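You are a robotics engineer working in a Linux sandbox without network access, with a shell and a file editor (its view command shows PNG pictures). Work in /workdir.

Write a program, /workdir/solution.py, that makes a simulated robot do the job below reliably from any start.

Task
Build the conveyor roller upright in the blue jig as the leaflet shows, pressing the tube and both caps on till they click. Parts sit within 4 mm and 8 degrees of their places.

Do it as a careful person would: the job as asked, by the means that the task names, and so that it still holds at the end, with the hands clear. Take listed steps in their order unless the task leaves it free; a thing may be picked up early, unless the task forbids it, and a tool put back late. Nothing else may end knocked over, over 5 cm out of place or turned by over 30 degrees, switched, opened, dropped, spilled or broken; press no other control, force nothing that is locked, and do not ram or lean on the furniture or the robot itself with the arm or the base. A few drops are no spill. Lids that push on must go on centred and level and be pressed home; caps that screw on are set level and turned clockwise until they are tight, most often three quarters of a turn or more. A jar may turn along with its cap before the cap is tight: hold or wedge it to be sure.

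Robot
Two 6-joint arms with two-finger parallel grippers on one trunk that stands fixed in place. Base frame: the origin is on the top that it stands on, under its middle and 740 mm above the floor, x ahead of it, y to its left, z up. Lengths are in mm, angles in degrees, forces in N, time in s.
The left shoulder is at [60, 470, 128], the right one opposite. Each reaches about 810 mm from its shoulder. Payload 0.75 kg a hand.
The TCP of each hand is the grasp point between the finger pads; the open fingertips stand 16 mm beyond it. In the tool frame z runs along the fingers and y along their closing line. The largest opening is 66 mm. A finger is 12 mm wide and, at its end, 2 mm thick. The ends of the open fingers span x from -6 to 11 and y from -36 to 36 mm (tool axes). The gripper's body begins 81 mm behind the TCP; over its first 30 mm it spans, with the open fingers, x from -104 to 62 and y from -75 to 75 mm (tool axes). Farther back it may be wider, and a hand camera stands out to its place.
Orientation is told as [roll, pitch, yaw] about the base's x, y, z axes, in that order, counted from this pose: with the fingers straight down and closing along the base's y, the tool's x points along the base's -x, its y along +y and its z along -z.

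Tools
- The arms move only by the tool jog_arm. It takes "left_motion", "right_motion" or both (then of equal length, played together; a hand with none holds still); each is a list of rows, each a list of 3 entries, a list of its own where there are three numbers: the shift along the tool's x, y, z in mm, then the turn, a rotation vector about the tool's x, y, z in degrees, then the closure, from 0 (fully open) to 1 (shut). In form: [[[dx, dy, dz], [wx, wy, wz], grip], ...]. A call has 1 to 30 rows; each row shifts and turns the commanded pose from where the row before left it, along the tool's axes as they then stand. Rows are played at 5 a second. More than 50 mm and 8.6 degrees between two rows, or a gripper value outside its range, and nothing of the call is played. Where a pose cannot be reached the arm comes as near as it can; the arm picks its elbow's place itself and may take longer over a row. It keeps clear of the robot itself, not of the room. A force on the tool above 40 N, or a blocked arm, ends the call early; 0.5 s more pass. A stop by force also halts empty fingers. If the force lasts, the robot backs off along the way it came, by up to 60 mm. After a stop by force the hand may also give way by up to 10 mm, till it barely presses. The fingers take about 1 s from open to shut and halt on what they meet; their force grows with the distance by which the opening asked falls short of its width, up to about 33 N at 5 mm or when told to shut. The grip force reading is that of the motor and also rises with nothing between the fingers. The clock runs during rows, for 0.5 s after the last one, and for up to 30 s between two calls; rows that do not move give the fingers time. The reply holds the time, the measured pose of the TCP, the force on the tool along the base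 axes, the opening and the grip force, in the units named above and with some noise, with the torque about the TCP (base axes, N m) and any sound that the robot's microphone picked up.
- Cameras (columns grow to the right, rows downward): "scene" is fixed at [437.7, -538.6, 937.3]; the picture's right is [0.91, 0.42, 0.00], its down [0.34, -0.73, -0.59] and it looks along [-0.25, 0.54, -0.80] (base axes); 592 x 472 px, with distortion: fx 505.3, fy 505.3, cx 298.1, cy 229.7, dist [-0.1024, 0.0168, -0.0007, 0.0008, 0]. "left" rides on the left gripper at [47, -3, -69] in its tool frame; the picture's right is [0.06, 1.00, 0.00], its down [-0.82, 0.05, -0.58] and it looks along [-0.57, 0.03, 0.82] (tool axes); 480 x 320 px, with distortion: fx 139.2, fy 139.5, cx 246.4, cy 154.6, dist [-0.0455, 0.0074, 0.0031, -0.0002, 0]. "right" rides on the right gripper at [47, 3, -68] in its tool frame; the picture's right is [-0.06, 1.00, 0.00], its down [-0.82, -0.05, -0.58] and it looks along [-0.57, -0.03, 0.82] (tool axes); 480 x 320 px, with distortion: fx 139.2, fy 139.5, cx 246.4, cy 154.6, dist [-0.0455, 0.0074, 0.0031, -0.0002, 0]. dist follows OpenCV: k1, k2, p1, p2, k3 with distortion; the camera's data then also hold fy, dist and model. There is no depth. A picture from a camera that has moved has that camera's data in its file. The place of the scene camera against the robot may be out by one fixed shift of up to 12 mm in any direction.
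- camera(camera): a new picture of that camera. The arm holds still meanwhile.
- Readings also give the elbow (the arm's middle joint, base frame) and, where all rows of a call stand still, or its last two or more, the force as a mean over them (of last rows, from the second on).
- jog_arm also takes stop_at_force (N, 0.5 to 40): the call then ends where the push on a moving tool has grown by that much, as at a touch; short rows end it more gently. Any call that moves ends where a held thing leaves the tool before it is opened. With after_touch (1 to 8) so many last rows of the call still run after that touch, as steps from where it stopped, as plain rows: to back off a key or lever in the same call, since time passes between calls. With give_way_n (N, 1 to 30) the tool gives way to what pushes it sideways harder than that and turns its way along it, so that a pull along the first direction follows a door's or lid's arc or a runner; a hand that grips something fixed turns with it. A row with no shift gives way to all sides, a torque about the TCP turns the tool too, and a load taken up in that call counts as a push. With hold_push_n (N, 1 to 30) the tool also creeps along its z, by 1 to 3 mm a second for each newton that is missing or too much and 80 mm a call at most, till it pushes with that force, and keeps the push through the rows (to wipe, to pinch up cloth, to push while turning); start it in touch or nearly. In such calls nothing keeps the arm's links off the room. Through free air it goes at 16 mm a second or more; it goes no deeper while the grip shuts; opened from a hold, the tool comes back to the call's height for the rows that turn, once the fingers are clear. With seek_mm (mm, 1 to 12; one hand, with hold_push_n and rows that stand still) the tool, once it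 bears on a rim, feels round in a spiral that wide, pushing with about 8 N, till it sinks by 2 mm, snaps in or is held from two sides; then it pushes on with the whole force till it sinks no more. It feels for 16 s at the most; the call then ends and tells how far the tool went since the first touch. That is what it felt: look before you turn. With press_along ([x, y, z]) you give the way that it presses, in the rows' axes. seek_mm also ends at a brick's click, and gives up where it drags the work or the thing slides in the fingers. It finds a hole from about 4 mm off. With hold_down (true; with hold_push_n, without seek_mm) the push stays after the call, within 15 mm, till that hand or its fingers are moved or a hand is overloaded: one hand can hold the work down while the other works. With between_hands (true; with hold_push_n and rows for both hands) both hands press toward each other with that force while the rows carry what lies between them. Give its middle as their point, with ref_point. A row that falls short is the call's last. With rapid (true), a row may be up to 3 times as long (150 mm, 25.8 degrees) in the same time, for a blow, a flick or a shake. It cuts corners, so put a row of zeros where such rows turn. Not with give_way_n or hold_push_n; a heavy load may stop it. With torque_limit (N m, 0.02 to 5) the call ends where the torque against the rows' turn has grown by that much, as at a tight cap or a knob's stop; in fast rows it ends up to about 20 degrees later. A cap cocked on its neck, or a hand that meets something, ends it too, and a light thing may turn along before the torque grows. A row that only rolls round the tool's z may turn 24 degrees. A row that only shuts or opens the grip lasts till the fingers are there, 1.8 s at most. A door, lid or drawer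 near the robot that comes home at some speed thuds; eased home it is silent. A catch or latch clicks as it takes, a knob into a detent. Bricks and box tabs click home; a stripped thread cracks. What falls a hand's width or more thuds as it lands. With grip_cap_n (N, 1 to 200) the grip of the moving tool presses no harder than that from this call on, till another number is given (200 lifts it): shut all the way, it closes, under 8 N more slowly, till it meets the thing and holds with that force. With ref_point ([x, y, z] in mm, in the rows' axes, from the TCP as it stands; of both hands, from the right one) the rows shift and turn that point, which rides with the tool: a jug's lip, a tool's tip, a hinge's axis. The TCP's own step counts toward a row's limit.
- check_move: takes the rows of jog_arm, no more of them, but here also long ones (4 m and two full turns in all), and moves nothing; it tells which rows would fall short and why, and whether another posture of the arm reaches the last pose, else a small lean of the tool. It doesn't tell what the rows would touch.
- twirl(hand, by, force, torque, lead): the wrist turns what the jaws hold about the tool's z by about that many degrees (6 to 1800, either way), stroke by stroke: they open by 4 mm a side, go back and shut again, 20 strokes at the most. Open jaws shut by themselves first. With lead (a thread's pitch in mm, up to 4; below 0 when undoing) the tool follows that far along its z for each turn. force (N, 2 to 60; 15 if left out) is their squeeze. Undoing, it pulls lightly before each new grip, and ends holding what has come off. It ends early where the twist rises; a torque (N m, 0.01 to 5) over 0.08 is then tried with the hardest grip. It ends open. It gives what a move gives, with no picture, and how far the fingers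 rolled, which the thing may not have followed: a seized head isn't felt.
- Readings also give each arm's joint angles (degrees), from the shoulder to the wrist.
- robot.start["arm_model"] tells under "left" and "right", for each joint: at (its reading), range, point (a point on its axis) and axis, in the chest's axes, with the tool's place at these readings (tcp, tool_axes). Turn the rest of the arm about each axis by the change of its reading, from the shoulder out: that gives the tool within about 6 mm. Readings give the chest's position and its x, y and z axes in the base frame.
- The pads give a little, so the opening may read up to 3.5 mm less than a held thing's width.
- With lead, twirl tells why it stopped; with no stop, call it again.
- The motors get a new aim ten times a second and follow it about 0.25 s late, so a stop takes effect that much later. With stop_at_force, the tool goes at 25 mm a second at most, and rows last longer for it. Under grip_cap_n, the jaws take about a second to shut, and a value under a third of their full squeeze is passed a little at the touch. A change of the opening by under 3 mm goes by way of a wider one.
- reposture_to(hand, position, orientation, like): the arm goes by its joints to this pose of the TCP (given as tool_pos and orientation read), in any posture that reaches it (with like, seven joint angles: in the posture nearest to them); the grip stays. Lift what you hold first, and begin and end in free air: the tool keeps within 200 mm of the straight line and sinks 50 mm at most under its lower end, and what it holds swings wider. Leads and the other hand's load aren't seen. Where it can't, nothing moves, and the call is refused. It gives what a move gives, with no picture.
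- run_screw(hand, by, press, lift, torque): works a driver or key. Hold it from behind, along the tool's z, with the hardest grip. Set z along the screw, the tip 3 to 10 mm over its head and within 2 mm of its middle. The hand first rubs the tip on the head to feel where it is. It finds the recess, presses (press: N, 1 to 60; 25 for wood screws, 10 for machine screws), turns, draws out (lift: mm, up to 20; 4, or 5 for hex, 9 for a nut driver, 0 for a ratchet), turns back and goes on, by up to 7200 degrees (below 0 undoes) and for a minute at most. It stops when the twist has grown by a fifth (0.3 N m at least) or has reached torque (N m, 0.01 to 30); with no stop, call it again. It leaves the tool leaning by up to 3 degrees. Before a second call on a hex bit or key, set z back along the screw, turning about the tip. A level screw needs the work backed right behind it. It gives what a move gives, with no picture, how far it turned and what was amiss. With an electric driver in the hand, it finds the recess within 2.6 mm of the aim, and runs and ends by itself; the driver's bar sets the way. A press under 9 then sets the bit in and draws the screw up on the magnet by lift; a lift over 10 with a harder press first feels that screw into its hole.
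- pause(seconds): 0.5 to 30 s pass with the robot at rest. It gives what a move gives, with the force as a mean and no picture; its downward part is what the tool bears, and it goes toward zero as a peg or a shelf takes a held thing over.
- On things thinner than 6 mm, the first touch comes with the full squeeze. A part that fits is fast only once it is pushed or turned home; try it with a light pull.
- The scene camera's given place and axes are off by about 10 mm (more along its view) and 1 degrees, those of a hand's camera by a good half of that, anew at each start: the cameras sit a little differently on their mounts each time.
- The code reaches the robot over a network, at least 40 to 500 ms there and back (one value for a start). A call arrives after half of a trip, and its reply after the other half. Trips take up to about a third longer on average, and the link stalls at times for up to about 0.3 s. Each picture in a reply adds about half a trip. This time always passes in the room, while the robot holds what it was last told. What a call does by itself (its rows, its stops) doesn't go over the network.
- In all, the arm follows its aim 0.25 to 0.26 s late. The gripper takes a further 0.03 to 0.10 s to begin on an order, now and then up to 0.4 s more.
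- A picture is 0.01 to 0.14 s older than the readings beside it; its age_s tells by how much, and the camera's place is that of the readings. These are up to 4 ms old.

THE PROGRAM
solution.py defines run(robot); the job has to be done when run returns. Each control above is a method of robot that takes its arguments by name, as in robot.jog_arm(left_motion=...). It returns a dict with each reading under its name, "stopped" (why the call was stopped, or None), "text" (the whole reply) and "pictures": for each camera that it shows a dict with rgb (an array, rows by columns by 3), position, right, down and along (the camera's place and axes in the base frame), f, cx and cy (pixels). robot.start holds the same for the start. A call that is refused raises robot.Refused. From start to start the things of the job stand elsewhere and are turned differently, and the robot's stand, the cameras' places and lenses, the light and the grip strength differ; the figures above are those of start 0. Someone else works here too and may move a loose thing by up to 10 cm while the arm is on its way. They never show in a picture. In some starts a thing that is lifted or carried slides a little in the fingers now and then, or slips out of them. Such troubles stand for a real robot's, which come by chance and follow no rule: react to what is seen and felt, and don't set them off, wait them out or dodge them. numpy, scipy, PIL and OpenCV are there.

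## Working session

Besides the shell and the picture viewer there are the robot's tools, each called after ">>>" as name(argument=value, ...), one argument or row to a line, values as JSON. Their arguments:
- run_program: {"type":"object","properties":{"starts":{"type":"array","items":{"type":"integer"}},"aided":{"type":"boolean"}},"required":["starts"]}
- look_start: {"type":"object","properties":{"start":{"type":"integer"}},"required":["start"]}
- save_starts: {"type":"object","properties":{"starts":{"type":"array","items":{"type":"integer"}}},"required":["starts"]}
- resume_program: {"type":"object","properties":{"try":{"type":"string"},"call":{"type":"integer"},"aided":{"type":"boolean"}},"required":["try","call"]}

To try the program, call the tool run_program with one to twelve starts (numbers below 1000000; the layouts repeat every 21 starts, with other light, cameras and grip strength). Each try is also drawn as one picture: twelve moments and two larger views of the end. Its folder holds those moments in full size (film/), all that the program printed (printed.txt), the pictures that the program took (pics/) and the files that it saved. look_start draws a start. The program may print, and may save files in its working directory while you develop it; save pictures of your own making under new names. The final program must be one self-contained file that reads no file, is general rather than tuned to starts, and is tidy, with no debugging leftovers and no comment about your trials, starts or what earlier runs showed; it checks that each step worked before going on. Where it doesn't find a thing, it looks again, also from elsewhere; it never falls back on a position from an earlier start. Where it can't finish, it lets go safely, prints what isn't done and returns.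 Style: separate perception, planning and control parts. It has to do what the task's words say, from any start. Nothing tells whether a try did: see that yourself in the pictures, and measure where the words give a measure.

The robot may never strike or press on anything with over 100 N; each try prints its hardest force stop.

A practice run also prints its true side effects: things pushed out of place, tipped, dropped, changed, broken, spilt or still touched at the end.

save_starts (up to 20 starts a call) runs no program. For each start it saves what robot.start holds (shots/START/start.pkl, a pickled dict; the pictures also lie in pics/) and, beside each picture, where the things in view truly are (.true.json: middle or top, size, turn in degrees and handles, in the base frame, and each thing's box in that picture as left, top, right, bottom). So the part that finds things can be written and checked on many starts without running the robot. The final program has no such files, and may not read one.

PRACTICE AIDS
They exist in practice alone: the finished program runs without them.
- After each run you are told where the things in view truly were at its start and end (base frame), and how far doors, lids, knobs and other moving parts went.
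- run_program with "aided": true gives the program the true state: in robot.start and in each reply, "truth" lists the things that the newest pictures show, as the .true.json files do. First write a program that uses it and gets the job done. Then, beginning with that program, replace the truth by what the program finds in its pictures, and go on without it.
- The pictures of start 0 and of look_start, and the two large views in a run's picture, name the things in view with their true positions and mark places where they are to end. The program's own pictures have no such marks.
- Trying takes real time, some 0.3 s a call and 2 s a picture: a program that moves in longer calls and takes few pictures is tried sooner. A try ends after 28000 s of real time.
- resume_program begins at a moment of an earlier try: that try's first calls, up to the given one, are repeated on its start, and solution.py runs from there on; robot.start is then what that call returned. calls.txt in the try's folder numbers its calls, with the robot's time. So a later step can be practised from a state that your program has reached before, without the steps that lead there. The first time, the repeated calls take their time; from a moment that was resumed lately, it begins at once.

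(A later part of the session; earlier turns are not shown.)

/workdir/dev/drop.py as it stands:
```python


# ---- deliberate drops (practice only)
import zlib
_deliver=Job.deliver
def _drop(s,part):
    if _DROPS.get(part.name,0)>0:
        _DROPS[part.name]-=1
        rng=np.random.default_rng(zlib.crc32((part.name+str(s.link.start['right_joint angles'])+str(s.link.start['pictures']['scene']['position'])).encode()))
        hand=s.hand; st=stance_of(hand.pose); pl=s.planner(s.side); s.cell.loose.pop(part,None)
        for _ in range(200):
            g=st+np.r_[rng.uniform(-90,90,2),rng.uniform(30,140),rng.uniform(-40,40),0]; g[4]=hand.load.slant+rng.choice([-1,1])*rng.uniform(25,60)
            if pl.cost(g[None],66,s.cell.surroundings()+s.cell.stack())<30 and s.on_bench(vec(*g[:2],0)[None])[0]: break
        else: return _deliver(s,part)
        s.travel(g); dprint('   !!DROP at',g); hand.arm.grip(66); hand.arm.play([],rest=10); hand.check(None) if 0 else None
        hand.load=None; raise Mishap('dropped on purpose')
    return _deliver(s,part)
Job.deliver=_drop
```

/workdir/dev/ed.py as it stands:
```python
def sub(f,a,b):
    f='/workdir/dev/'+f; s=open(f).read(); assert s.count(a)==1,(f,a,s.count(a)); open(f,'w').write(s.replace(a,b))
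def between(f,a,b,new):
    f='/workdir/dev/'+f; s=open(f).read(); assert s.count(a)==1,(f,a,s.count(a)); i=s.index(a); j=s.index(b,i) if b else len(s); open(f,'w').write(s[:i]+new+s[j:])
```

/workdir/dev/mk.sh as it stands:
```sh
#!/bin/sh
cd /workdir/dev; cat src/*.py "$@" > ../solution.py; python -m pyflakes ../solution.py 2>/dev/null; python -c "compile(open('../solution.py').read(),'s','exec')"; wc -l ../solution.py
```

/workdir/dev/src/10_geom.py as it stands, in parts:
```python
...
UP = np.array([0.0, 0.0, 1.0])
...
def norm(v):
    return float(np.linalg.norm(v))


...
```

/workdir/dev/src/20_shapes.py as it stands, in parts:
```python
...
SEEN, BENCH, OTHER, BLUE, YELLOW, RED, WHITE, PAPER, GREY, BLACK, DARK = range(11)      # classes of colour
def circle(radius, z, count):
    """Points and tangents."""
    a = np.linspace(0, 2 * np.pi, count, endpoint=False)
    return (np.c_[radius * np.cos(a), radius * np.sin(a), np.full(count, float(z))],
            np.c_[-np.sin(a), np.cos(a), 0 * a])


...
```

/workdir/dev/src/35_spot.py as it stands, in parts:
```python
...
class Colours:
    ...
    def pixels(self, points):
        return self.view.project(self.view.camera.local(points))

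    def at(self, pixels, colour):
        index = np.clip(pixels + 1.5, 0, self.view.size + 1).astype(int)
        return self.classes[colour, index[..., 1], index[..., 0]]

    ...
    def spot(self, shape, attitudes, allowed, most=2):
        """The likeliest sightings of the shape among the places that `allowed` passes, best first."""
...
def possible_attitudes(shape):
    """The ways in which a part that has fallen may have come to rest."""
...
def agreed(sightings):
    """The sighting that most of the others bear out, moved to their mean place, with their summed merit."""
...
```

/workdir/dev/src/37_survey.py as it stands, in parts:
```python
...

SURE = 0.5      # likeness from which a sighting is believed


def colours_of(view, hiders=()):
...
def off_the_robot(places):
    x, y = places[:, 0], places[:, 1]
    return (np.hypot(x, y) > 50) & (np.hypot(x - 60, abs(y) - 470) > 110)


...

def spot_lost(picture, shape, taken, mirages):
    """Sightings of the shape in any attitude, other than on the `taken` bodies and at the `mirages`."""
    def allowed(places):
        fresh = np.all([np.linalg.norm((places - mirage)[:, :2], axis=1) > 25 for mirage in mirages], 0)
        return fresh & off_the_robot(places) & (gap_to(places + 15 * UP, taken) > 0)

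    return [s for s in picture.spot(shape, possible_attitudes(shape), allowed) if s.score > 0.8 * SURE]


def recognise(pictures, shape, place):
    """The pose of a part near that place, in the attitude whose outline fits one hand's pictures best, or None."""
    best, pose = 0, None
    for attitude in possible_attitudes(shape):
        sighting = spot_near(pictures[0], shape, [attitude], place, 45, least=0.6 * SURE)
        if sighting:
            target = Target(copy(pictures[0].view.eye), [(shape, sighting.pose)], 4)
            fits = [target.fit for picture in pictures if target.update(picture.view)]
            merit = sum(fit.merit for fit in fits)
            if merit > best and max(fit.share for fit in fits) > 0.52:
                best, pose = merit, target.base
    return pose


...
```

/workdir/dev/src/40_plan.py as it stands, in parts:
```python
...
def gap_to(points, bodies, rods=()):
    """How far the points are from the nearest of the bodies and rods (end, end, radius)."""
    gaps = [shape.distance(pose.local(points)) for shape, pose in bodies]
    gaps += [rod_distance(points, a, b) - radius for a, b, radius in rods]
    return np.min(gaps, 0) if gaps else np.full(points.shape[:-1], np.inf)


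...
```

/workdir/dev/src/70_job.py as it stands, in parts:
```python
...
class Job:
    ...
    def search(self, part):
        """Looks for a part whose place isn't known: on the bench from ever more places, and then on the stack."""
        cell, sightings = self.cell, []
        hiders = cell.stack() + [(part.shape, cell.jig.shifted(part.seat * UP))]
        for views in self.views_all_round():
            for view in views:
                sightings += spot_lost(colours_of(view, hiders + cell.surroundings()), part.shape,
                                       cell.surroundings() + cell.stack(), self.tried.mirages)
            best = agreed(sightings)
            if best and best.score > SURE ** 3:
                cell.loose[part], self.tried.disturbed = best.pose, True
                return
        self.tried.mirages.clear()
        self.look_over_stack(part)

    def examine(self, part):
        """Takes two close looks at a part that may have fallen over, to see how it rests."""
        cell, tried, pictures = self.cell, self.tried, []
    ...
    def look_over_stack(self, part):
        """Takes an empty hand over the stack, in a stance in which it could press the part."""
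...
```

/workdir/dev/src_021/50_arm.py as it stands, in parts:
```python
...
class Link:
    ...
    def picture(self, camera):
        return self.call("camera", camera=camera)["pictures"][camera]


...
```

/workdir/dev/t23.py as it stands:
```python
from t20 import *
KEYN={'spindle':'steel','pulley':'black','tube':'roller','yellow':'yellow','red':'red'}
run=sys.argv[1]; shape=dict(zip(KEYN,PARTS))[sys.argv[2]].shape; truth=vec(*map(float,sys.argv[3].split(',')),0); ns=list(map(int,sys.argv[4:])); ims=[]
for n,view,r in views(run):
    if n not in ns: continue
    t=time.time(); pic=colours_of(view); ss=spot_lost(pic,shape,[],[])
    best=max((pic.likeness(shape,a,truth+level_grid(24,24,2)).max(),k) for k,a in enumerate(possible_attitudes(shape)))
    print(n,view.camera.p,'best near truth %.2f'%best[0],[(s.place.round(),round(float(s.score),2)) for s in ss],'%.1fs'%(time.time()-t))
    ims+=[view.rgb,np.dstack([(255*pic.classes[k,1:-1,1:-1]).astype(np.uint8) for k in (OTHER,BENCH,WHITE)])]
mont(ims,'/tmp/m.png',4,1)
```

```bash
cd /workdir/dev; grep -v '^      ' ../runs/023_start3/debug.txt | grep -v '^  pic' | cut -c1-220 | head -70; grep -v '^      ' ../runs/023_start10/debug.txt | grep -v '^  pic' | cut -c1-220 | head -30
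```

```text
   grip 66.0 -> 66.0 0.1
   grip 66.0 -> 66.0 0.1
mount [ 48.6  -0.4 -68. ] [-0.1  0.2 -0.6] [1.]
mount [ 50.3   5.2 -64.3] [0.1 0.3 0.2] [1.]
survey jig [131.6 -23.2   0. ] leaflet (array([-150., -210.,    0.]), 132) skews [array([ 0.4, -1.8,  1.3]), array([ 0.6, -0.6,  3.3])]
    pulley [ 155.8 -157.8    0. ] ([155.0, -160.0, 23.0], 0)
    tube [  37.5 -129.7    0. ] ([37.0, -134.0, 50.0], 0)
    yellow cap [234.2  77.9   0. ] ([232.0, 77.0, 14.0], 0)
    red cap [ 402.4 -149.3    0. ] ([402.0, -149.0, 10.0], 0)
    spindle [ 301.8 -279.     6. ] ([304.0, -276.0, 104.0], 0)
== fetch spindle left real 35 truth ([304.0, -276.0, 104.0], 0)
  plan ('right', 0.0, array([ 303.9, -276.9,  156. ,   45. ,    0. ]), True) pose [ 301.8 -279.     6. ] [0. 0. 1.]
   grip 34 -> 34.0 0.0
 - grasp None
   grip 0 -> 11.2 26.1
   !!DROP at [ 330.6 -332.1  388.2   67.9   47.3]
   !! jog_arm call 45 t 73.5 stopped None heard thud
   grip 66 -> 66.0 0.1
PRINT Trying again: dropped on purpose.
   grip 66.0 -> 66.0 0.1
== search spindle right real 73 truth ([325.0, -335.0, 6.0], 90)
== examine spindle right real 166 truth ([325.0, -335.0, 6.0], 90)
   grip 66.0 -> 66.0 0.1
== fetch spindle right real 194 truth ([325.0, -335.0, 6.0], 90)
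  plan ('right', 0.5, array([ 297.5, -397.7,   22.2,   65.6,    0. ]), True) pose [ 286.1 -422.8   17.6] [ 0.4  0.9 -0.2]
   grip 34 -> 34.0 0.2
 - grasp None
   grip 0 -> 0.0 20.5
PRINT Trying again: the fingers missed the spindle.
   grip 66.0 -> 66.0 0.2
== fetch spindle right real 215 truth ([325.0, -335.0, 6.0], 90)
  plan ('right', 3.6, array([ 299.9, -384.2,   56.1,   64.6,   10. ]), True) pose [ 368.3 -240.1   -8.2] [-0.4 -0.9  0.3]
   grip 34 -> 34.0 0.1
 - grasp None
   grip 0 -> 0.0 20.3
PRINT Trying again: the fingers missed the spindle.
   grip 66.0 -> 66.0 0.1
== fetch spindle right real 231 truth ([325.0, -335.0, 6.0], 90)
  plan ('right', 3.6, array([ 288.6, -402.7,   78.4, -116.6,    0. ]), True) pose [ 357.9 -264.2   -7. ] [-0.4 -0.8  0.4]
   grip 34 -> 34.0 0.0
 - grasp None
   grip 0 -> 0.0 20.7
PRINT Trying again: the fingers missed the spindle.
   grip 66.0 -> 66.0 0.0
== fetch spindle right real 254 truth ([325.0, -335.0, 6.0], 90)
  plan ('right', 6.2, array([ 290. , -401.6,   71. ,   66.8,   -5. ]), True) pose [ 350.6 -260.    -1.1] [-0.4 -0.9  0.4]
   grip 34 -> 34.0 0.1
 - grasp None
   grip 0 -> 0.0 20.6
PRINT Trying again: the fingers missed the spindle.
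   grip 66.0 -> 66.0 0.0
== fetch spindle right real 272 truth ([325.0, -335.0, 6.0], 90)
  plan ('right', 6.9, array([ 288.9, -405.1,   70. ,   64.4,   20. ]), True) pose [ 358.3 -260.4    3.6] [-0.4 -0.8  0.3]
   grip 34 -> 34.0 0.0
 - grasp None
PRINT Trying again: the camera doesn't show what was expected.
   grip 66.0 -> 66.0 0.0
== fetch spindle right real 285 truth ([325.0, -335.0, 6.0], 90)
  plan ('right', 7.5, array([ 288.6, -405.5,   69.5, -116.2,    0. ]), True) pose [ 360.8 -258.3    5.8] [-0.4 -0.8  0.3]
   grip 34 -> 34.0 0.0
 - grasp None
   grip 0 -> 0.0 20.2
PRINT Trying again: the fingers missed the spindle.
   grip 66.0 -> 66.0 0.0
== fetch spindle right real 306 truth ([325.0, -335.0, 6.0], 90)
  plan ('right', 9.8, array([ 298.8, -382.1,   58.8,   66.8,  -10. ]), True) pose [ 362.3 -234.3   11.2] [-0.4 -0.9  0.2]
   grip 34 -> 34.0 0.1
 - grasp None
   grip 0 -> 0.0 20.2
PRINT Trying again: the fingers missed the spindle.
   grip 66.0 -> 65.9 0.0
   grip 66.0 -> 65.9 0.2
mount [ 48.6  -2.6 -67.9] [0.2 0.5 0.2] [1.]
mount [ 54.1   1.8 -65.7] [-0.1  0.1  0. ] [1.]
survey jig [79.5 41.9  0. ] leaflet (array([-200.,  100.,    0.]), 86) skews [array([ 1.9, -1.7,  4.9]), array([-0.6,  1.9,  0.5])]
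    pulley [ 198.7 -159.7    0. ] ([198.0, -160.0, 23.0], 0)
    tube [200.6 203.3   0. ] ([198.0, 203.0, 50.0], 0)
    yellow cap [221.8 285.5   0. ] ([218.0, 284.0, 14.0], 0)
    red cap [ 100.4 -137.5    0. ] ([100.0, -139.0, 10.0], 0)
    spindle [  21.6 -261.2    6. ] ([20.0, -260.0, 104.0], 0)
== fetch spindle left real 40 truth ([20.0, -260.0, 104.0], 0)
  plan ('right', 1.0, array([  21.2, -259.9,  157.1,  105. ,   10. ]), True) pose [  21.6 -261.2    6. ] [0. 0. 1.]
   grip 34 -> 34.0 0.1
 - grasp None
   grip 0 -> 11.1 30.8
PRINT Trying again: there is no clear way.
== deliver spindle right real 75 truth ([13.0, -262.0, 323.0], 1)
 - peep ([86.0, 58.0, 166.0], 1)
 - enter ([75.0, 62.0, 146.0], 1)
 - push_home ([72.0, 38.0, 125.0], 2)
 - let_go ([73.0, 39.0, 110.0], 1)
   grip 34 -> 34.0 0.1
== inspect spindle right real 114 truth ([75.0, 40.0, 110.0], 0)
PRINT The roller is built.
END real 121 cpu 11
```

```bash
cd /workdir/dev; cat > /tmp/e.py <<'EOF'
from ed import *
between('src/37_survey.py','def spot_lost(','def recognise(','''def spot_lost(picture, shape, taken, mirages):
    """Sightings of the shape in any attitude, with bench around it, other than on the `taken` bodies and at the `mirages`."""
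    def allowed(places):
        fresh = np.all([np.linalg.norm((places - mirage)[:, :2], axis=1) > 25 for mirage in mirages], 0)
        around = picture.pixels(places[:, None] + circle(shape.radius + 22, 0, 12)[0])
        on_bench = picture.at(around, BENCH).sum(1) > 0.4 * picture.at(around, SEEN).sum(1) + 0.5
        return fresh & on_bench & off_the_robot(places) & (gap_to(places + 15 * UP, taken) > 0)

    return [s for s in picture.spot(shape, possible_attitudes(shape), allowed) if s.score > 0.8 * SURE]


''')
sub('src/70_job.py','''            best = agreed(sightings)
            if best and best.score > SURE ** 3:
                cell.loose[part], self.tried.disturbed = best.pose, True
                return
        self.tried.mirages.clear()
        self.look_over_stack(part)
''','''            best = agreed(sightings)
            if best and best.score > PLAIN ** 3:
                break
        if best and best.score > SURE ** 3:
            cell.loose[part], self.tried.disturbed = best.pose, True
        else:
            self.tried.mirages.clear()
            self.look_over_stack(part)
''')
sub('src/37_survey.py','''SURE = 0.5      # likeness from which a sighting is believed
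''','''SURE = 0.5        # likeness from which a sighting is believed
PLAIN = 0.75      # and from which there is no need to look further
''')
EOF
python /tmp/e.py; python t23.py 023_start1 spindle 519,189 12 13 14 15 16 17 18; python t23.py 023_start3 spindle 325,-335 12 13 14 15 16 17 18 19 20
```

```text
12 [485.53 354.54 315.02] best near truth 0.00 [(array([682.,  -4.,   0.]), 0.48), (array([629., -56.,   0.]), 0.48)] 10.7s
14 [310.36 468.2  394.91] best near truth 0.00 [(array([313.,   5.,   0.]), 0.55), (array([276., 168.,   0.]), 0.51)] 7.7s
15 [250.97 306.61 395.59] best near truth 0.83 [(array([515., 178.,   0.]), 0.83), (array([565., 169.,   0.]), 0.64)] 18.7s
16 [ 99.13 221.54 396.03] best near truth 0.73 [(array([518., 181.,   0.]), 0.75), (array([586., 169.,   0.]), 0.58)] 15.7s
17 [446.06 209.75 230.96] best near truth 0.84 [(array([512., 184.,   0.]), 0.88), (array([564., 173.,   0.]), 0.67)] 7.7s
18 [402.54 237.4  231.15] best near truth 0.86 [(array([522., 180.,   0.]), 0.86), (array([459., 194.,   0.]), 0.69)] 7.6s
12 [ 294.11 -405.6   396.68] best near truth 0.00 [(array([198.,  -9.,   0.]), 0.5), (array([-91., 487.,   0.]), 0.5)] 24.1s
14 [ 296.95 -466.17  395.1 ] best near truth 0.86 [(array([ 325., -335.,    0.]), 0.86), (array([ 306., -384.,    0.]), 0.67)] 6.2s
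15 [ 237.47 -312.31  395.15] best near truth 0.88 [(array([ 323., -340.,    0.]), 0.87), (array([ 343., -292.,    0.]), 0.65)] 11.8s
16 [  96.41 -233.07  392.69] best near truth 0.66 [(array([ 334., -306.,    0.]), 0.73), (array([ 621., -395.,    0.]), 0.61)] 21.9s
17 [ 280.65 -361.02  237.33] best near truth 0.87 [(array([ 322., -339.,    0.]), 0.9), (array([ 341., -296.,    0.]), 0.7)] 3.9s
18 [ 230.32 -387.06  240.87] best near truth 0.88 [(array([ 326., -332.,    0.]), 0.89), (array([ 305., -384.,    0.]), 0.66)] 4.5s
19 [ 271.86 -441.19  162.41] best near truth 0.89 [(array([ 328., -332.,    0.]), 0.92), (array([ 306., -380.,    0.]), 0.71)] 12.2s
20 [ 275.05 -424.13  172.99] best near truth 0.91 [(array([ 322., -343.,    0.]), 0.91), (array([ 341., -299.,    0.]), 0.73)] 12.4sTraceback (most recent call last):
  File "/tmp/e.py", line 1, in <module>
    from ed import *
ModuleNotFoundError: No module named 'ed'
```

```bash
cd /workdir/dev; export PYTHONPATH=/workdir/dev; python /tmp/e.py; python t23.py 023_start1 spindle 519,189 12 13 14 15 16 17 18; python t23.py 023_start3 spindle 325,-335 12 13 14 15 16 17 18 19 20
```

```text
Traceback (most recent call last):
  File "/workdir/dev/t23.py", line 1, in <module>
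    from t20 import *
  File "/workdir/dev/t20.py", line 1, in <module>
    from rp import *
  File "/workdir/dev/rp.py", line 2, in <module>
    from off import *
  File "/workdir/dev/off.py", line 2, in <module>
    for f in sorted(glob.glob('/workdir/dev/src/[1-4]*.py')): exec(compile(open(f).read(),f,'exec'))
                                                              ~~~~^^^^^^^^^^^^^^^^^^^^^^^^^^^^^^^^^^
  File "/workdir/dev/src/10_geom.py", line 5, in <module>
    import cv2
ModuleNotFoundError: No module named 'cv2'
Traceback (most recent call last):
  File "/workdir/dev/t23.py", line 1, in <module>
    from t20 import *
  File "/workdir/dev/t20.py", line 1, in <module>
    from rp import *
  File "/workdir/dev/rp.py", line 2, in <module>
    from off import *
  File "/workdir/dev/off.py", line 2, in <module>
    for f in sorted(glob.glob('/workdir/dev/src/[1-4]*.py')): exec(compile(open(f).read(),f,'exec'))
                                                              ~~~~^^^^^^^^^^^^^^^^^^^^^^^^^^^^^^^^^^
  File "/workdir/dev/src/10_geom.py", line 5, in <module>
    import cv2
ModuleNotFoundError: No module named 'cv2'
```

```bash
cd /workdir/dev; grep -n PLAIN src/*.py; python t23.py 023_start1 spindle 519,189 12 13 14 15 16 17 18; python t23.py 023_start3 spindle 325,-335 12 13 14 15 16 17 18 19 20
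```

```text
src/37_survey.py:8:PLAIN = 0.75      # and from which there is no need to look further
src/70_job.py:147:            if best and best.score > PLAIN ** 3:
12 [485.53 354.54 315.02] best near truth 0.00 [(array([682.,  -4.,   0.]), 0.48), (array([629., -56.,   0.]), 0.48)] 1.3s
14 [310.36 468.2  394.91] best near truth 0.00 [(array([313.,   5.,   0.]), 0.55), (array([391.,  83.,   0.]), 0.49)] 2.0s
15 [250.97 306.61 395.59] best near truth 0.83 [(array([515., 178.,   0.]), 0.83), (array([565., 169.,   0.]), 0.64)] 2.7s
16 [ 99.13 221.54 396.03] best near truth 0.73 [(array([518., 181.,   0.]), 0.75), (array([586., 169.,   0.]), 0.58)] 3.5s
17 [446.06 209.75 230.96] best near truth 0.84 [(array([512., 184.,   0.]), 0.88), (array([564., 173.,   0.]), 0.67)] 1.7s
18 [402.54 237.4  231.15] best near truth 0.86 [(array([522., 180.,   0.]), 0.86), (array([459., 194.,   0.]), 0.69)] 1.8s
12 [ 294.11 -405.6   396.68] best near truth 0.00 [(array([198.,  -9.,   0.]), 0.5), (array([226.,  93.,   0.]), 0.49)] 2.9s
14 [ 296.95 -466.17  395.1 ] best near truth 0.86 [(array([ 325., -335.,    0.]), 0.86), (array([ 306., -384.,    0.]), 0.67)] 1.9s
15 [ 237.47 -312.31  395.15] best near truth 0.88 [(array([ 323., -340.,    0.]), 0.87), (array([ 343., -292.,    0.]), 0.65)] 2.8s
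16 [  96.41 -233.07  392.69] best near truth 0.66 [(array([ 334., -306.,    0.]), 0.73), (array([ 621., -395.,    0.]), 0.61)] 4.9s
17 [ 280.65 -361.02  237.33] best near truth 0.87 [(array([ 322., -339.,    0.]), 0.9), (array([ 341., -296.,    0.]), 0.7)] 2.1s
18 [ 230.32 -387.06  240.87] best near truth 0.88 [(array([ 326., -332.,    0.]), 0.89), (array([ 305., -384.,    0.]), 0.66)] 2.3s
19 [ 271.86 -441.19  162.41] best near truth 0.89 [(array([ 328., -332.,    0.]), 0.92), (array([ 306., -380.,    0.]), 0.71)] 2.8s
20 [ 275.05 -424.13  172.99] best near truth 0.91 [(array([ 322., -343.,    0.]), 0.91), (array([ 341., -299.,    0.]), 0.73)] 2.4s
```

```bash
cd /workdir/dev; echo; echo "
_DROPS={'spindle':1,'pulley':1,'tube':1,'yellow cap':1,'red cap':1}" > d_five.py; ./mk.sh dbg.py drop.py d_five.py
```

```text
2225 ../solution.py
```

>>> run_program(
  starts=[12,3,4,1],
  aided=true,
)

```text
start 12: the program ran to its end; ended at 690 s after 222 calls; force stops 0; side effects: none; picture: runs/024_start12/film.png
truly, at the start (base frame, mm): steel spindle middle [488.0, 445.0, 104.0], turned -135.0 degrees; black drive pulley middle [495.0, 346.0, 23.0], turned 3.0 degrees; roller tube middle [170.0, -54.0, 50.0], turned 39.0 degrees; yellow bearing cap middle [104.0, 212.0, 14.0], turned -79.0 degrees; red spindle cap middle [295.0, 171.0, 10.0], turned -143.0 degrees
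truly, at the end (base frame, mm): steel spindle middle [444.0, 819.0, 6.0], turned 98.0 degrees; black drive pulley middle [495.0, 346.0, 23.0], turned 3.0 degrees; roller tube middle [170.0, -54.0, 50.0], turned 39.0 degrees; yellow bearing cap middle [104.0, 212.0, 14.0], turned -79.0 degrees; red spindle cap middle [295.0, 171.0, 10.0], turned -143.0 degrees; leaflet middle [514.0, 132.0, 133.0], turned -134.0 degrees
Trying again: dropped on purpose.
Trying again: the spindle can't be reached.
Trying again: the spindle can't be reached.
Trying again: the spindle can't be reached.
Trying again: the spindle can't be reached.
Trying again: the spindle can't be reached.
Trying again: the spindle can't be reached.
Trying again: the spindle can't be reached.
Trying again: the spindle can't be reached.
Trying again: the spindle can't be reached.
Giving up, as the spindle couldn't be mounted. Not mounted: spindle, pulley, tube, yellow cap, red cap.

start 3: the program ran to its end; ended at 1073 s after 697 calls; force stops 0; side effects: roller tube was dropped, not set down; roller spindle was dropped, not set down; roller drive was dropped, not set down; picture: runs/024_start3/film.png
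truly, at the start (base frame, mm): steel spindle middle [304.0, -276.0, 104.0], turned 135.0 degrees; black drive pulley middle [155.0, -160.0, 23.0], turned -156.0 degrees; roller tube middle [37.0, -134.0, 50.0], turned -92.0 degrees; yellow bearing cap middle [232.0, 77.0, 14.0], turned -42.0 degrees; red spindle cap middle [402.0, -149.0, 10.0], turned -14.0 degrees
truly, at the end (base frame, mm): steel spindle middle [131.0, -25.0, 110.0], turned 31.0 degrees; black drive pulley middle [131.0, -25.0, 65.0], turned -17.0 degrees; roller tube middle [131.0, -25.0, 124.0], turned -101.0 degrees; yellow bearing cap middle [131.0, -25.0, 174.0], turned 34.0 degrees; red spindle cap middle [131.0, -25.0, 201.0], turned 44.0 degrees
Trying again: dropped on purpose.
Trying again: the fingers can't get down to the spindle.
Trying again: the fingers can't get down to the spindle.
Trying again: dropped on purpose.
Trying again: dropped on purpose.
Trying again: dropped on purpose.
Trying again: the camera doesn't show what was expected.
Trying again: the red cap isn't where it was.
Trying again: dropped on purpose.
The roller is built.

start 4: the program ran to its end; ended at 1229 s after 708 calls; force stops 0; side effects: roller tube was dropped, not set down; roller spindle was dropped, not set down; picture: runs/024_start4/film.png
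truly, at the start (base frame, mm): steel spindle middle [488.0, 375.0, 104.0], turned -135.0 degrees; black drive pulley middle [404.0, 356.0, 23.0], turned -106.0 degrees; roller tube middle [317.0, 281.0, 50.0], turned -1.0 degrees; yellow bearing cap middle [150.0, -88.0, 14.0], turned 149.0 degrees; red spindle cap middle [164.0, 116.0, 10.0], turned 71.0 degrees
truly, at the end (base frame, mm): black drive pulley middle [236.0, 201.0, 65.0], turned -29.0 degrees; roller tube middle [236.0, 201.0, 124.0], turned -50.0 degrees; yellow bearing cap middle [236.0, 201.0, 174.0], turned 147.0 degrees; red spindle cap middle [237.0, 201.0, 201.0], turned -156.0 degrees
Trying again: dropped on purpose.
Trying again: the spindle left the fingers.
Trying again: the fingers can't get down to the spindle.
Trying again: the fingers can't get down to the spindle.
Trying again: dropped on purpose.
Trying again: dropped on purpose.
Trying again: dropped on purpose.
Trying again: dropped on purpose.
The roller is built.

start 1: the program ran to its end; ended at 1985 s after 1104 calls; force stops 0; side effects: roller tube was dropped, not set down; roller spindle was dropped, not set down; picture: runs/024_start1/film.png
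truly, at the start (base frame, mm): steel spindle middle [488.0, 375.0, 104.0], turned -135.0 degrees; black drive pulley middle [244.0, 333.0, 23.0], turned -147.0 degrees; roller tube middle [89.0, 80.0, 50.0], turned -128.0 degrees; yellow bearing cap middle [182.0, -23.0, 14.0], turned 94.0 degrees; red spindle cap middle [404.0, 279.0, 10.0], turned -70.0 degrees
truly, at the end (base frame, mm): steel spindle middle [237.0, 201.0, 110.0], turned -54.0 degrees; black drive pulley middle [237.0, 201.0, 65.0], turned -84.0 degrees; roller tube middle [237.0, 201.0, 124.0], turned -71.0 degrees; yellow bearing cap middle [187.0, 36.0, 14.0], turned 119.0 degrees; red spindle cap middle [404.0, 279.0, 10.0], turned -70.0 degrees
g again: the camera doesn't show what was expected.
Trying again: the fingers can't get down to the spindle.
Trying again: the fingers can't get down to the spindle.
Trying again: the spindle doesn't show in the fingers.
Trying again: the spindle doesn't show in the fingers.
Trying again: the spindle doesn't show in the fingers.
Trying again: the spindle doesn't show in the fingers.
Trying again: the spindle doesn't show in the fingers.
Trying again: the spindle doesn't show in the fingers.
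Trying again: the camera doesn't show what was expected.
Trying again: the fingers can't get down to the spindle.
Trying again: dropped on purpose.
Trying again: the pulley doesn't show in the fingers.
Trying again: the pulley doesn't show in the fingers.
Trying again: the pulley doesn't show in the fingers.
Trying again: dropped on purpose.
Trying again: the camera doesn't show what was expected.
Trying again: the tube can't be reached.
Trying again: the fingers missed the yellow cap.
Trying again: the fingers missed the yellow cap.
Trying again: the fingers missed the yellow cap.
Trying again: the fingers missed the yellow cap.
Trying again: the fingers missed the yellow cap.
Trying again: the fingers missed the yellow cap.
Trying again: the fingers missed the yellow cap.
Trying again: the fingers missed the yellow cap.
Trying again: the fingers missed the yellow cap.
Trying again: the fingers missed the yellow cap.
Trying again: the fingers missed the yellow cap.
Trying again: the fingers missed the yellow cap.
Trying again: the fingers missed the yellow cap.
Trying again: the fingers missed the yellow cap.
Trying again: the fingers missed the yellow cap.
Trying again: the fingers missed the yellow cap.
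Trying again: the fingers missed the yellow cap.
Trying again: the fingers missed the yellow cap.
Trying again: the fingers missed the yellow cap.
Trying again: the fingers missed the yellow cap.
Trying again: the fingers missed the yellow cap.
Trying again: the fingers missed the yellow cap.
Trying again: the camera doesn't show what was expected.
Trying again: the fingers missed the yellow cap.
Trying again: the fingers missed the yellow cap.
Trying again: the fingers missed the yellow cap.
Trying again: the fingers missed the yellow cap.
Trying again: the fingers missed the yellow cap.
Trying again: the fingers missed the yellow cap.
Trying again: the fingers missed the yellow cap.
Giving up, as the yellow cap couldn't be mounted. Not mounted: yellow cap, red cap.
```

```bash
cd /workdir/dev; grep -v '^      ' ../runs/024_start1/debug.txt | cut -c1-250 | head -150
```

```text
   grip 66.0 -> 66.0 0.1
   grip 66.0 -> 66.0 0.0
mount [ 40.8  -1.3 -66.6] [ 0.1  0.2 -0.6] [0.7]
mount [ 45.9   9.  -62.2] [-0.2 -0.2 -0.3] [0.9]
survey jig [232.9 198.1   0. ] leaflet (array([395., -35.,   0.]), -133) skews [array([0.3, 1. , 0.1]), array([ 1.1, -0.5, -4. ])]
    pulley [238.7 330.7   0. ] ([244.0, 333.0, 23.0], 0)
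    tube [82.2 75.   0. ] ([89.0, 80.0, 50.0], 0)
    yellow cap [176.  -30.1   0. ] ([182.0, -23.0, 14.0], 0)
    red cap [403.8 273.1   0. ] ([404.0, 279.0, 10.0], 0)
    spindle [484.  373.6   6. ] ([488.0, 375.0, 104.0], 0)
== fetch spindle left real 64 truth ([488.0, 375.0, 104.0], 0)
  plan ('left', 0.0, array([486.8, 372.9, 156. , -15. ,   0. ]), True) pose [484.  373.6   6. ] [0. 0. 1.]
   grip 34 -> 34.0 0.2
  pic8 target True d [ 1.9 -2.9  5.8] yaw 4.0 dskew [ 0.3 -0.2  0.1] own [0.1 0.2 0. ] sup [69 88] [73 72] skew [0.5 0.9 0.2] base [485.1 370.9   5.8]
 - grasp None
  pic9 target True d [-0.2  0.1  1.8] yaw 0.2 dskew [ 0.  -0.1  0. ] own [-0.1 -0.   0. ] sup [71 85] [76 76] skew [0.6 0.8 0.3] base [484.9 371.    7.7]
  pic10 target True d [-1.5  0.4  1.3] yaw 0.1 dskew [-0.   0.2  0. ] own [-0.   0.1  0. ] sup [63 67] [76 83] skew [0.6 1.  0.3] base [483.4 371.5   9. ]
  pic10 target True d [-1.4  0.3  1.4] yaw 0.1 dskew [0.  0.2 0. ] own [-0.1  0.   0. ] sup [63 67] [76 82] skew [0.6 1.  0.3] base [483.4 371.5   9. ]
   grip 0 -> 11.2 32.9
  pic11 load True (array([ 0.2, -0.2, -2.3,  0.1,  1.8, -0. ]), 44, 95) (array([-3.1,  0. , -7.7, -0.2, 12.5,  0. ]), 37, 111) [2, -6, -3, -5, -8, -4] H [  9.   -0.7 147.7] slant 2.1 truth ([488.0, 373.0, 196.0], 1)
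   !!DROP at [554.2 317.1 289.5 -30.9  40.3]
   !! jog_arm call 46 t 86.8 stopped None heard thud
   grip 66 -> 65.8 0.1
PRINT Trying again: dropped on purpose.
   grip 66.0 -> 65.8 0.1
== search spindle left real 127 truth ([505.0, 228.0, 6.0], 90)
== examine spindle left real 163 truth ([505.0, 228.0, 6.0], 90)
   grip 66.0 -> 65.8 0.1
== fetch spindle left real 198 truth ([505.0, 228.0, 6.0], 90)
  plan ('left', 10.7, array([429.5, 239.4,  17.6, 345.4,  -5. ]), True) pose [590.4 197.5   6. ] [-1.   0.3 -0. ]
   grip 34 -> 33.7 0.1
  pic19 target True d [-4.2 -4.6 -4.9] yaw -0.2 dskew [-0.9 -2.2 -0.6] own [] sup [59] [161] skew [-0.5 -1.1 -0.4] base [611.4 186.1   1.1]
  pic19 target True d [-1.6 -5.5 -5. ] yaw -0.6 dskew [-1.2 -2.6 -0.3] own [] sup [58] [161] skew [-0.5 -1.1 -0.4] base [611.4 186.1   1.1]
 - grasp None
  pic20 target False d [-0.1  1.8 -1.9] yaw 0.0 dskew [-0.6  0.3  0.1] own [] sup [41] [155] skew [-0.5 -1.1 -0.4] base [611.4 186.1   1.1]
  pic20 target False d [ -8.   10.2 -10.7] yaw -0.4 dskew [0.2 0.6 0. ] own [] sup [54] [142] skew [-0.5 -1.1 -0.4] base [611.4 186.1   1.1]
PRINT Trying again: the camera doesn't show what was expected.
   grip 66.0 -> 65.8 0.2
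== fetch spindle left real 229 truth ([505.0, 228.0, 6.0], 90)
  plan ('left', 2.9, array([448.4, 229.3,  18.6, 345.2,  10. ]), True) pose [611.4 186.1   6. ] [-1.   0.3 -0. ]
   grip 34 -> 33.7 0.2
  pic21 target True d [-0.  -2.8 -4.6] yaw -0.6 dskew [-0.7 -1.9 -0.2] own [] sup [51] [157] skew [-0.4 -0.9 -0.1] base [623.  187.5   1.4]
  pic21 target True d [-1.9 -2.3 -3.2] yaw -0.7 dskew [-0.8 -2.1 -0.1] own [] sup [45] [157] skew [-0.4 -0.9 -0.1] base [623.  187.5   1.4]
 - grasp None
  pic22 target True d [-2.2 -0.5 -8.8] yaw -0.2 dskew [ 0.6  2.  -0.2] own [] sup [56] [145] skew [-0.4 -0.7 -0.1] base [616.5 188.7 -11.2]
  pic22 target True d [ -6.4   1.3 -12.6] yaw -0.1 dskew [ 0.   0.1 -0. ] own [] sup [64] [147] skew [-0.4 -0.7 -0.1] base [616.5 188.7 -11.2]
PRINT Trying again: the fingers can't get down to the spindle.
   grip 66.0 -> 65.8 0.1
== fetch spindle left real 250 truth ([505.0, 228.0, 6.0], 90)
  plan ('left', 5.9, array([462. , 232. ,  17.5, 344.6,   0. ]), True) pose [623.  187.5   6. ] [-1.   0.3  0. ]
   grip 34 -> 33.7 0.0
  pic23 target True d [-10.5   0.5  -2. ] yaw 0.1 dskew [-0.4 -2.7 -0.1] own [] sup [60] [150] skew [-0.5 -2.5 -0.1] base [598.  194.4   4. ]
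  pic23 target True d [-9.8  0.4 -2. ] yaw 0.1 dskew [-0.5 -3.2 -0. ] own [] sup [59] [152] skew [-0.5 -2.5 -0.1] base [598.  194.4   4. ]
 - grasp None
  pic24 target True d [-0.4  0.7 -6.5] yaw -0.1 dskew [-0.1  0.3 -0.3] own [] sup [58] [151] skew [-0.6 -2.3 -0.4] base [597.5 195.   -2.5]
  pic24 target True d [-2.3 -0.9 -0.7] yaw -2.5 dskew [-0.1  1.6 -0. ] own [] sup [53] [151] skew [-0.6 -2.3 -0.4] base [597.5 195.   -2.5]
PRINT Trying again: the fingers can't get down to the spindle.
   grip 66.0 -> 65.8 0.1
== fetch spindle left real 272 truth ([505.0, 228.0, 6.0], 90)
  plan ('left', 12.2, array([438.4, 238.2,  17.6, 344.7, -10. ]), True) pose [598.  194.4   6. ] [-1.   0.3  0. ]
   grip 34 -> 33.7 0.0
  pic25 target True d [-4.4 -1.4 -0.7] yaw 0.0 dskew [-0.4 -0.7 -0.3] own [] sup [49] [165] skew [-0.8 -1.4 -0.4] base [620.3 189.    5.3]
  pic25 target True d [-18.8   2.6  -2.5] yaw 0.0 dskew [-0.5 -3.8 -0.1] own [] sup [55] [169] skew [-0.8 -1.4 -0.4] base [620.3 189.    5.3]
 - grasp None
  pic26 target True d [ 1.9 -1.9  4.1] yaw -0.0 dskew [ 0.4 -0.7  0.1] own [] sup [44] [153] skew [-0.4 -2.1 -0.3] base [622.2 187.1   9.5]
  pic26 target True d [-5.6  2.7 -2.6] yaw -1.6 dskew [ 0.  -0.1 -0. ] own [] sup [33] [139] skew [-0.4 -2.1 -0.3] base [622.2 187.1   9.5]
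  pic27 target True d [ 0.   0.1 -0.5] yaw -0.0 dskew [-0.1  0.1  0.1] own [] sup [34] [138] skew [-0.4 -1.4 -0.3] base [620.5 190.9  10. ]
  pic27 target True d [-1.8  3.5  0.6] yaw 0.2 dskew [-0.   0.7  0. ] own [] sup [47] [131] skew [-0.4 -1.4 -0.3] base [620.5 190.9  10. ]
   grip 0 -> 11.2 32.8
 - swing_up ([504.0, 226.0, 6.0], 90)
  pic28 load False (array([ 0.1, -0.1,  0.5, -0.7,  0.1, -0.1]), 26, 79) (array([-0.6,  0.2,  0.4, -0. , -4.5, -0.1]), 36, 76) [-11, -3, -12, -14] H [-28.8   0.4 175.9] slant -9.9 truth ([464.0, 236.0, 166.0], 10)
== deliver spindle left real 314 truth ([464.0, 236.0, 166.0], 10)
  pic29 load False (array([-0.2, -0.5,  0.5,  0.4, -0.5,  0.1]), 41, 80) (array([ 0.3,  0.2,  0.8, -0.6,  7. , -0.1]), 41, 87) [0, 0, -2, -9] H [-28.8   0.4 175.9] slant -9.9 truth ([250.0, 171.0, 183.0], 10)
PRINT Trying again: the spindle doesn't show in the fingers.
== deliver spindle left real 335 truth ([249.0, 170.0, 252.0], 10)
  pic30 load False (array([-0. ,  0.1,  0.8, -0.6,  0.2, -0.1]), 36, 79) (array([ 1.2, -0.1, -6.6,  1.3,  7.6,  0.2]), 33, 90) [-3, -8, -10, -13] H [-28.8   0.4 175.9] slant -9.9 truth ([269.0, 195.0, 182.0], 11)
PRINT Trying again: the spindle doesn't show in the fingers.
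== deliver spindle left real 352 truth ([269.0, 193.0, 271.0], 11)
  pic31 load False (array([-1.5, -0.1, -1.2,  0.1,  1.1,  0. ]), 30, 82) (array([-5.1,  0.1, -9.4,  2.2, 14.2,  0.1]), 39, 98) [-9, -7, -5, -11] H [-28.8   0.4 175.9] slant -9.9 truth ([224.0, 169.0, 183.0], 10)
PRINT Trying again: the spindle doesn't show in the fingers.
== deliver spindle left real 374 truth ([223.0, 169.0, 272.0], 10)
  pic32 load False (array([ 0.5, -0.3,  0.1, -0.1,  1.1,  0. ]), 39, 81) (array([-0.5, -0.3,  0.5,  1.9,  9.4,  0.3]), 42, 91) [-1, 0, -1, -10] H [-28.8   0.4 175.9] slant -9.9 truth ([266.0, 220.0, 183.0], 12)
PRINT Trying again: the spindle doesn't show in the fingers.
== deliver spindle left real 394 truth ([265.0, 222.0, 313.0], 12)
  pic33 load False (array([ 0.5, -0.2,  0.4, -0.4,  1.5, -0. ]), 30, 81) (array([ 2.8,  0.5,  2.6, -1.9,  8.9, -0.4]), 41, 90) [-8, -2, -8, -11] H [-28.8   0.4 175.9] slant -9.9 truth ([204.0, 186.0, 179.0], 11)
PRINT Trying again: the spindle doesn't show in the fingers.
== deliver spindle left real 413 truth ([203.0, 187.0, 314.0], 11)
  pic34 load True (array([-1.2, -0.3, -2.2,  0.6,  0.9,  0.2]), 45, 81) (array([-5.1, -0.3, -3. ,  0.1, 10. ,  0.1]), 44, 93) [2, 1, -5, -2] H [-27.4  -1.7 174.2] slant -9.0 truth ([260.0, 177.0, 185.0], 11)
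  pic34 target True d [ 2.1 -7.8  3.8] yaw 5.5 dskew [0.7 0.4 0.3] own [] sup [73] [128] skew [ 0.3 -0.5  0. ] base [235.  190.4   3.8]
 - peep ([260.0, 177.0, 185.0], 11)
  pic35 load False (array([ 0.8,  0.1, -0.1, -0.2,  1.6, -0.1]), 36, 82) (array([ 0.8,  0.6,  3.3,  0. ,  9.4, -0.2]), 44, 92) [-4, 2, -5, -2] H [-27.4  -1.7 174.2] slant -9.0 truth ([262.0, 171.0, 173.0], 11)
PRINT Trying again: the spindle doesn't show in the fingers.
== deliver spindle left real 429 truth ([261.0, 172.0, 256.0], 11)
  pic36 load True (array([-0.2, -0.2, -0.4,  0.3, -0.4,  0.1]), 19, 81) (array([ -3.9,  -0.2,  -2.4,   0.2, -10.6,   0.1]), 42, 73) [-17, -1, -11, -12] H [-61.2  -2.6 163.4] slant -19.6 truth ([241.0, 239.0, 181.0], 14)
  pic36 target True d [ 3.2 -3.3 -0.6] yaw 4.9 dskew [-1.2  0.4  0.1] own [] sup [65] [141] skew [-1.6 -0.6 -0.2] base [236.1 194.8  -0.6]
  pic36 target True d [ 1.4 -2.1 -0.7] yaw 5.0 dskew [-1.6  0.2  0.1] own [] sup [65] [141] skew [-1.6 -0.6 -0.2] base [236.1 194.8  -0.6]
 - peep ([241.0, 239.0, 181.0], 14)
  pic37 load True (array([ 0.1, -0.6, -0.8, -0.6, -0.1,  0.2]), 38, 71) (array([ 2.2,  0.2,  9.3, -0. ,  9.6, -0.2]), 51, 79) [-3, 6, 6, 1] H [-32.3  -2.1 181.2] slant -10.0 truth ([244.0, 222.0, 171.0], 3)
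  pic37 target True d [ 0.3  1.5 -0.3] yaw 0.4 dskew [-0.1  0.3 -0.4] own [] sup [65] [99] skew [-1.7 -0.3 -0.6] base [236.4 196.3  -0.9]
  pic37 target True d [-0.5  1.6 -0. ] yaw -0.1 dskew [-0.4  0.3 -0. ] own [] sup [67] [97] skew [-1.7 -0.3 -0.6] base [236.4 196.3  -0.9]
 - enter ([244.0, 222.0, 171.0], 3)
  pic38 target True d [-0.6 -0.7  0.2] yaw 0.1 dskew [ 0.2 -0.3 -0. ] own [] sup [70] [118] skew [-1.5 -0.6 -0.6] base [235.8 195.6  -0.7]
 - push_home ([237.0, 204.0, 144.0], 13)
 - let_go ([238.0, 206.0, 121.0], 15)
   grip 34 -> 34.2 0.1
== inspect spindle left real 484 truth ([121.0, 184.0, 6.0], 90)
  pic39 target False d [ 0.3 -0.4 -0. ] yaw 0.0 dskew [0.1 0.1 0. ] own [ 1.3  0.3 -2.2] sup [63 30] [133  62] skew [-1.5 -0.6 -0.6] base [235.8 195.6  -0.7]
  pic39 target False d [ 1.3 -7.1  8.1] yaw 0.0 dskew [0.9 1.9 0. ] own [ 1.4 -1.3 -2.4] sup [82 26] [114  52] skew [-1.5 -0.6 -0.6] base [235.8 195.6  -0.7]
PRINT Trying again: the camera doesn't show what was expected.
   grip 66.0 -> 66.0 0.1
== search spindle left real 490 truth ([121.0, 184.0, 6.0], 90)
== examine spindle left real 491 truth ([121.0, 184.0, 6.0], 90)
   grip 66.0 -> 66.0 0.0
== fetch spindle left real 511 truth ([121.0, 184.0, 6.0], 90)
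  plan ('left', 3.6, array([110.4, 220.9,  18.1, 270.8,   5. ]), True) pose [112.7  53.2   6. ] [-0.  1.  0.]
   grip 34 -> 34.0 0.0
  pic43 target True d [-3.8  2.1 -1.6] yaw 1.2 dskew [-0.8 -1.1 -0.2] own [] sup [64] [165] skew [-1.2 -2.  -0.4] base [117.5  65.7   4.4]
  pic43 target True d [-4.   5.9  7. ] yaw 0.7 dskew [-0.8 -4.2 -0. ] own [] sup [63] [161] skew [-1.2 -2.  -0.4] base [117.5  65.7   4.4]
 - grasp None
  pic44 target True d [ 1.2  1.5 -2.3] yaw -0.0 dskew [-0.5  0.7  0.3] own [] sup [44] [144] skew [-1.6 -1.9 -0.5] base [106.8  72.1   3. ]
  pic44 target True d [-5.6  6.5 -1.3] yaw -3.0 dskew [-0.4  0.1 -0.1] own [] sup [57] [146] skew [-1.6 -1.9 -0.5] base [106.8  72.1   3. ]
PRINT Trying again: the fingers can't get down to the spindle.
   grip 66.0 -> 66.0 0.0
== fetch spindle left real 533 truth ([121.0, 184.0, 6.0], 90)
  plan ('left', 4.2, array([111.7, 235. ,  19. , 271.9,  15. ]), True) pose [117.5  65.7   6. ] [-0.  1.  0.]
   grip 34 -> 34.0 0.1
  pic45 target True d [-4.4 -3.6  1.9] yaw -2.0 dskew [-1.   0.8 -0.3] own [] sup [54] [155] skew [-1.2 -2.3 -0.3] base [117.7  57.6  12.5]
  pic45 target True d [-3.4 -4.7  6.5] yaw -0.4 dskew [-0.9 -1.3 -0.1] own [] sup [64] [150] skew [-1.2 -2.3 -0.3] base [117.7  57.6  12.5]
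 - grasp None
  pic46 target True d [-8.5 -0.5  1.3] yaw -0.9 dskew [ 4.3 -0.5 -0.5] own [] sup [52] [134] skew [ 3.1 -2.8 -0.8] base [107.7  57.1  13.7]
  pic46 target True d [-5.1  4.5  0.3] yaw -0.3 dskew [-0.1  0.2 -0. ] own [] sup [50] [136] skew [ 3.1 -2.8 -0.8] base [107.7  57.1  13.7]
  pic47 target True d [2.4 0.3 2. ] yaw 0.1 dskew [-1.2 -0.3  0.3] own [] sup [56] [119] skew [ 3.2 -3.6 -0.8] base [108.1  54.2  13. ]
  pic47 target True d [ 1.5 -2.9 -0.8] yaw -0.6 dskew [ 0.1 -0.9 -0. ] own [] sup [61] [119] skew [ 3.2 -3.6 -0.8] base [108.1  54.2  13. ]
   grip 0 -> 11.2 33.1
 - swing_up ([116.0, 184.0, 6.0], 90)
  pic48 load True (array([ 0.9, -0.1,  0.7,  0. , -0.6,  0. ]), 21, 103) (array([ -0.8,  -0.7,  -4.4,   0.9, -14.9,   0. ]), 51, 94) [-20, 5, -17, -25] H [  2.2  -2.6 172.1] slant 0.7 truth ([116.0, 222.0, 174.0], 168)
== deliver spindle left real 570 truth ([116.0, 222.0, 174.0], 168)
  pic49 load True (array([-0.8, -0.1, -2.7, -0. ,  0.4,  0. ]), 60, 95) (array([-0.1, -0.1,  0.4, -0.1, -0. ,  0. ]), 52, 95) [17, 12, 6, 7] H [  2.5  -2.6 169.4] slant 1.1 truth ([242.0, 181.0, 177.0], 176)
  pic49 target True d [-1.4 -2.   2.7] yaw -0.7 dskew [-0.2  0.5  0. ] own [] sup [82] [128] skew [-0.6 -0.4 -0.2] base [235.  194.3   1.8]
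 - peep ([242.0, 181.0, 177.0], 176)
  pic50 load True (array([-1.1, -0.1,  1.3, -0.3,  0.6,  0. ]), 61, 97) (array([-1.6, -0.2,  1.8, -0.3,  0.7,  0.1]), 64, 95) [20, 23, 11, 7, 8] H [  3.1  -1.8 170.7] slant 1.6 truth ([238.0, 177.0, 171.0], 179)
  pic50 target True d [-0.4  0.2  0.6] yaw 0.0 dskew [ 0.2 -0.2  0.1] own [] sup [84] [134] skew [-0.4 -0.6 -0.1] base [234.6 194.4   2.4]
 - enter ([238.0, 177.0, 171.0], 179)
  pic51 target True d [ 0.7 -0.1  0.1] yaw -0.2 dskew [-0.1 -0.1  0.2] own [] sup [68] [139] skew [-0.4 -0.7  0.2] base [235.2 194.4   2.5]
 - push_home ([237.0, 206.0, 142.0], 178)
 - let_go ([238.0, 205.0, 117.0], 178)
   grip 34 -> 34.2 0.0
== inspect spindle left real 620 truth ([237.0, 202.0, 110.0], 180)
  pic52 target True d [0.  0.  0.3] yaw -0.0 dskew [0.1 0.2 0.1] own [-0.9 -1.2 -1.1] sup [81 53] [138  76] skew [-0.4 -0.5  0.2] base [235.3 194.4   2.8]
== fetch pulley left real 621 truth ([244.0, 333.0, 23.0], 0)
```

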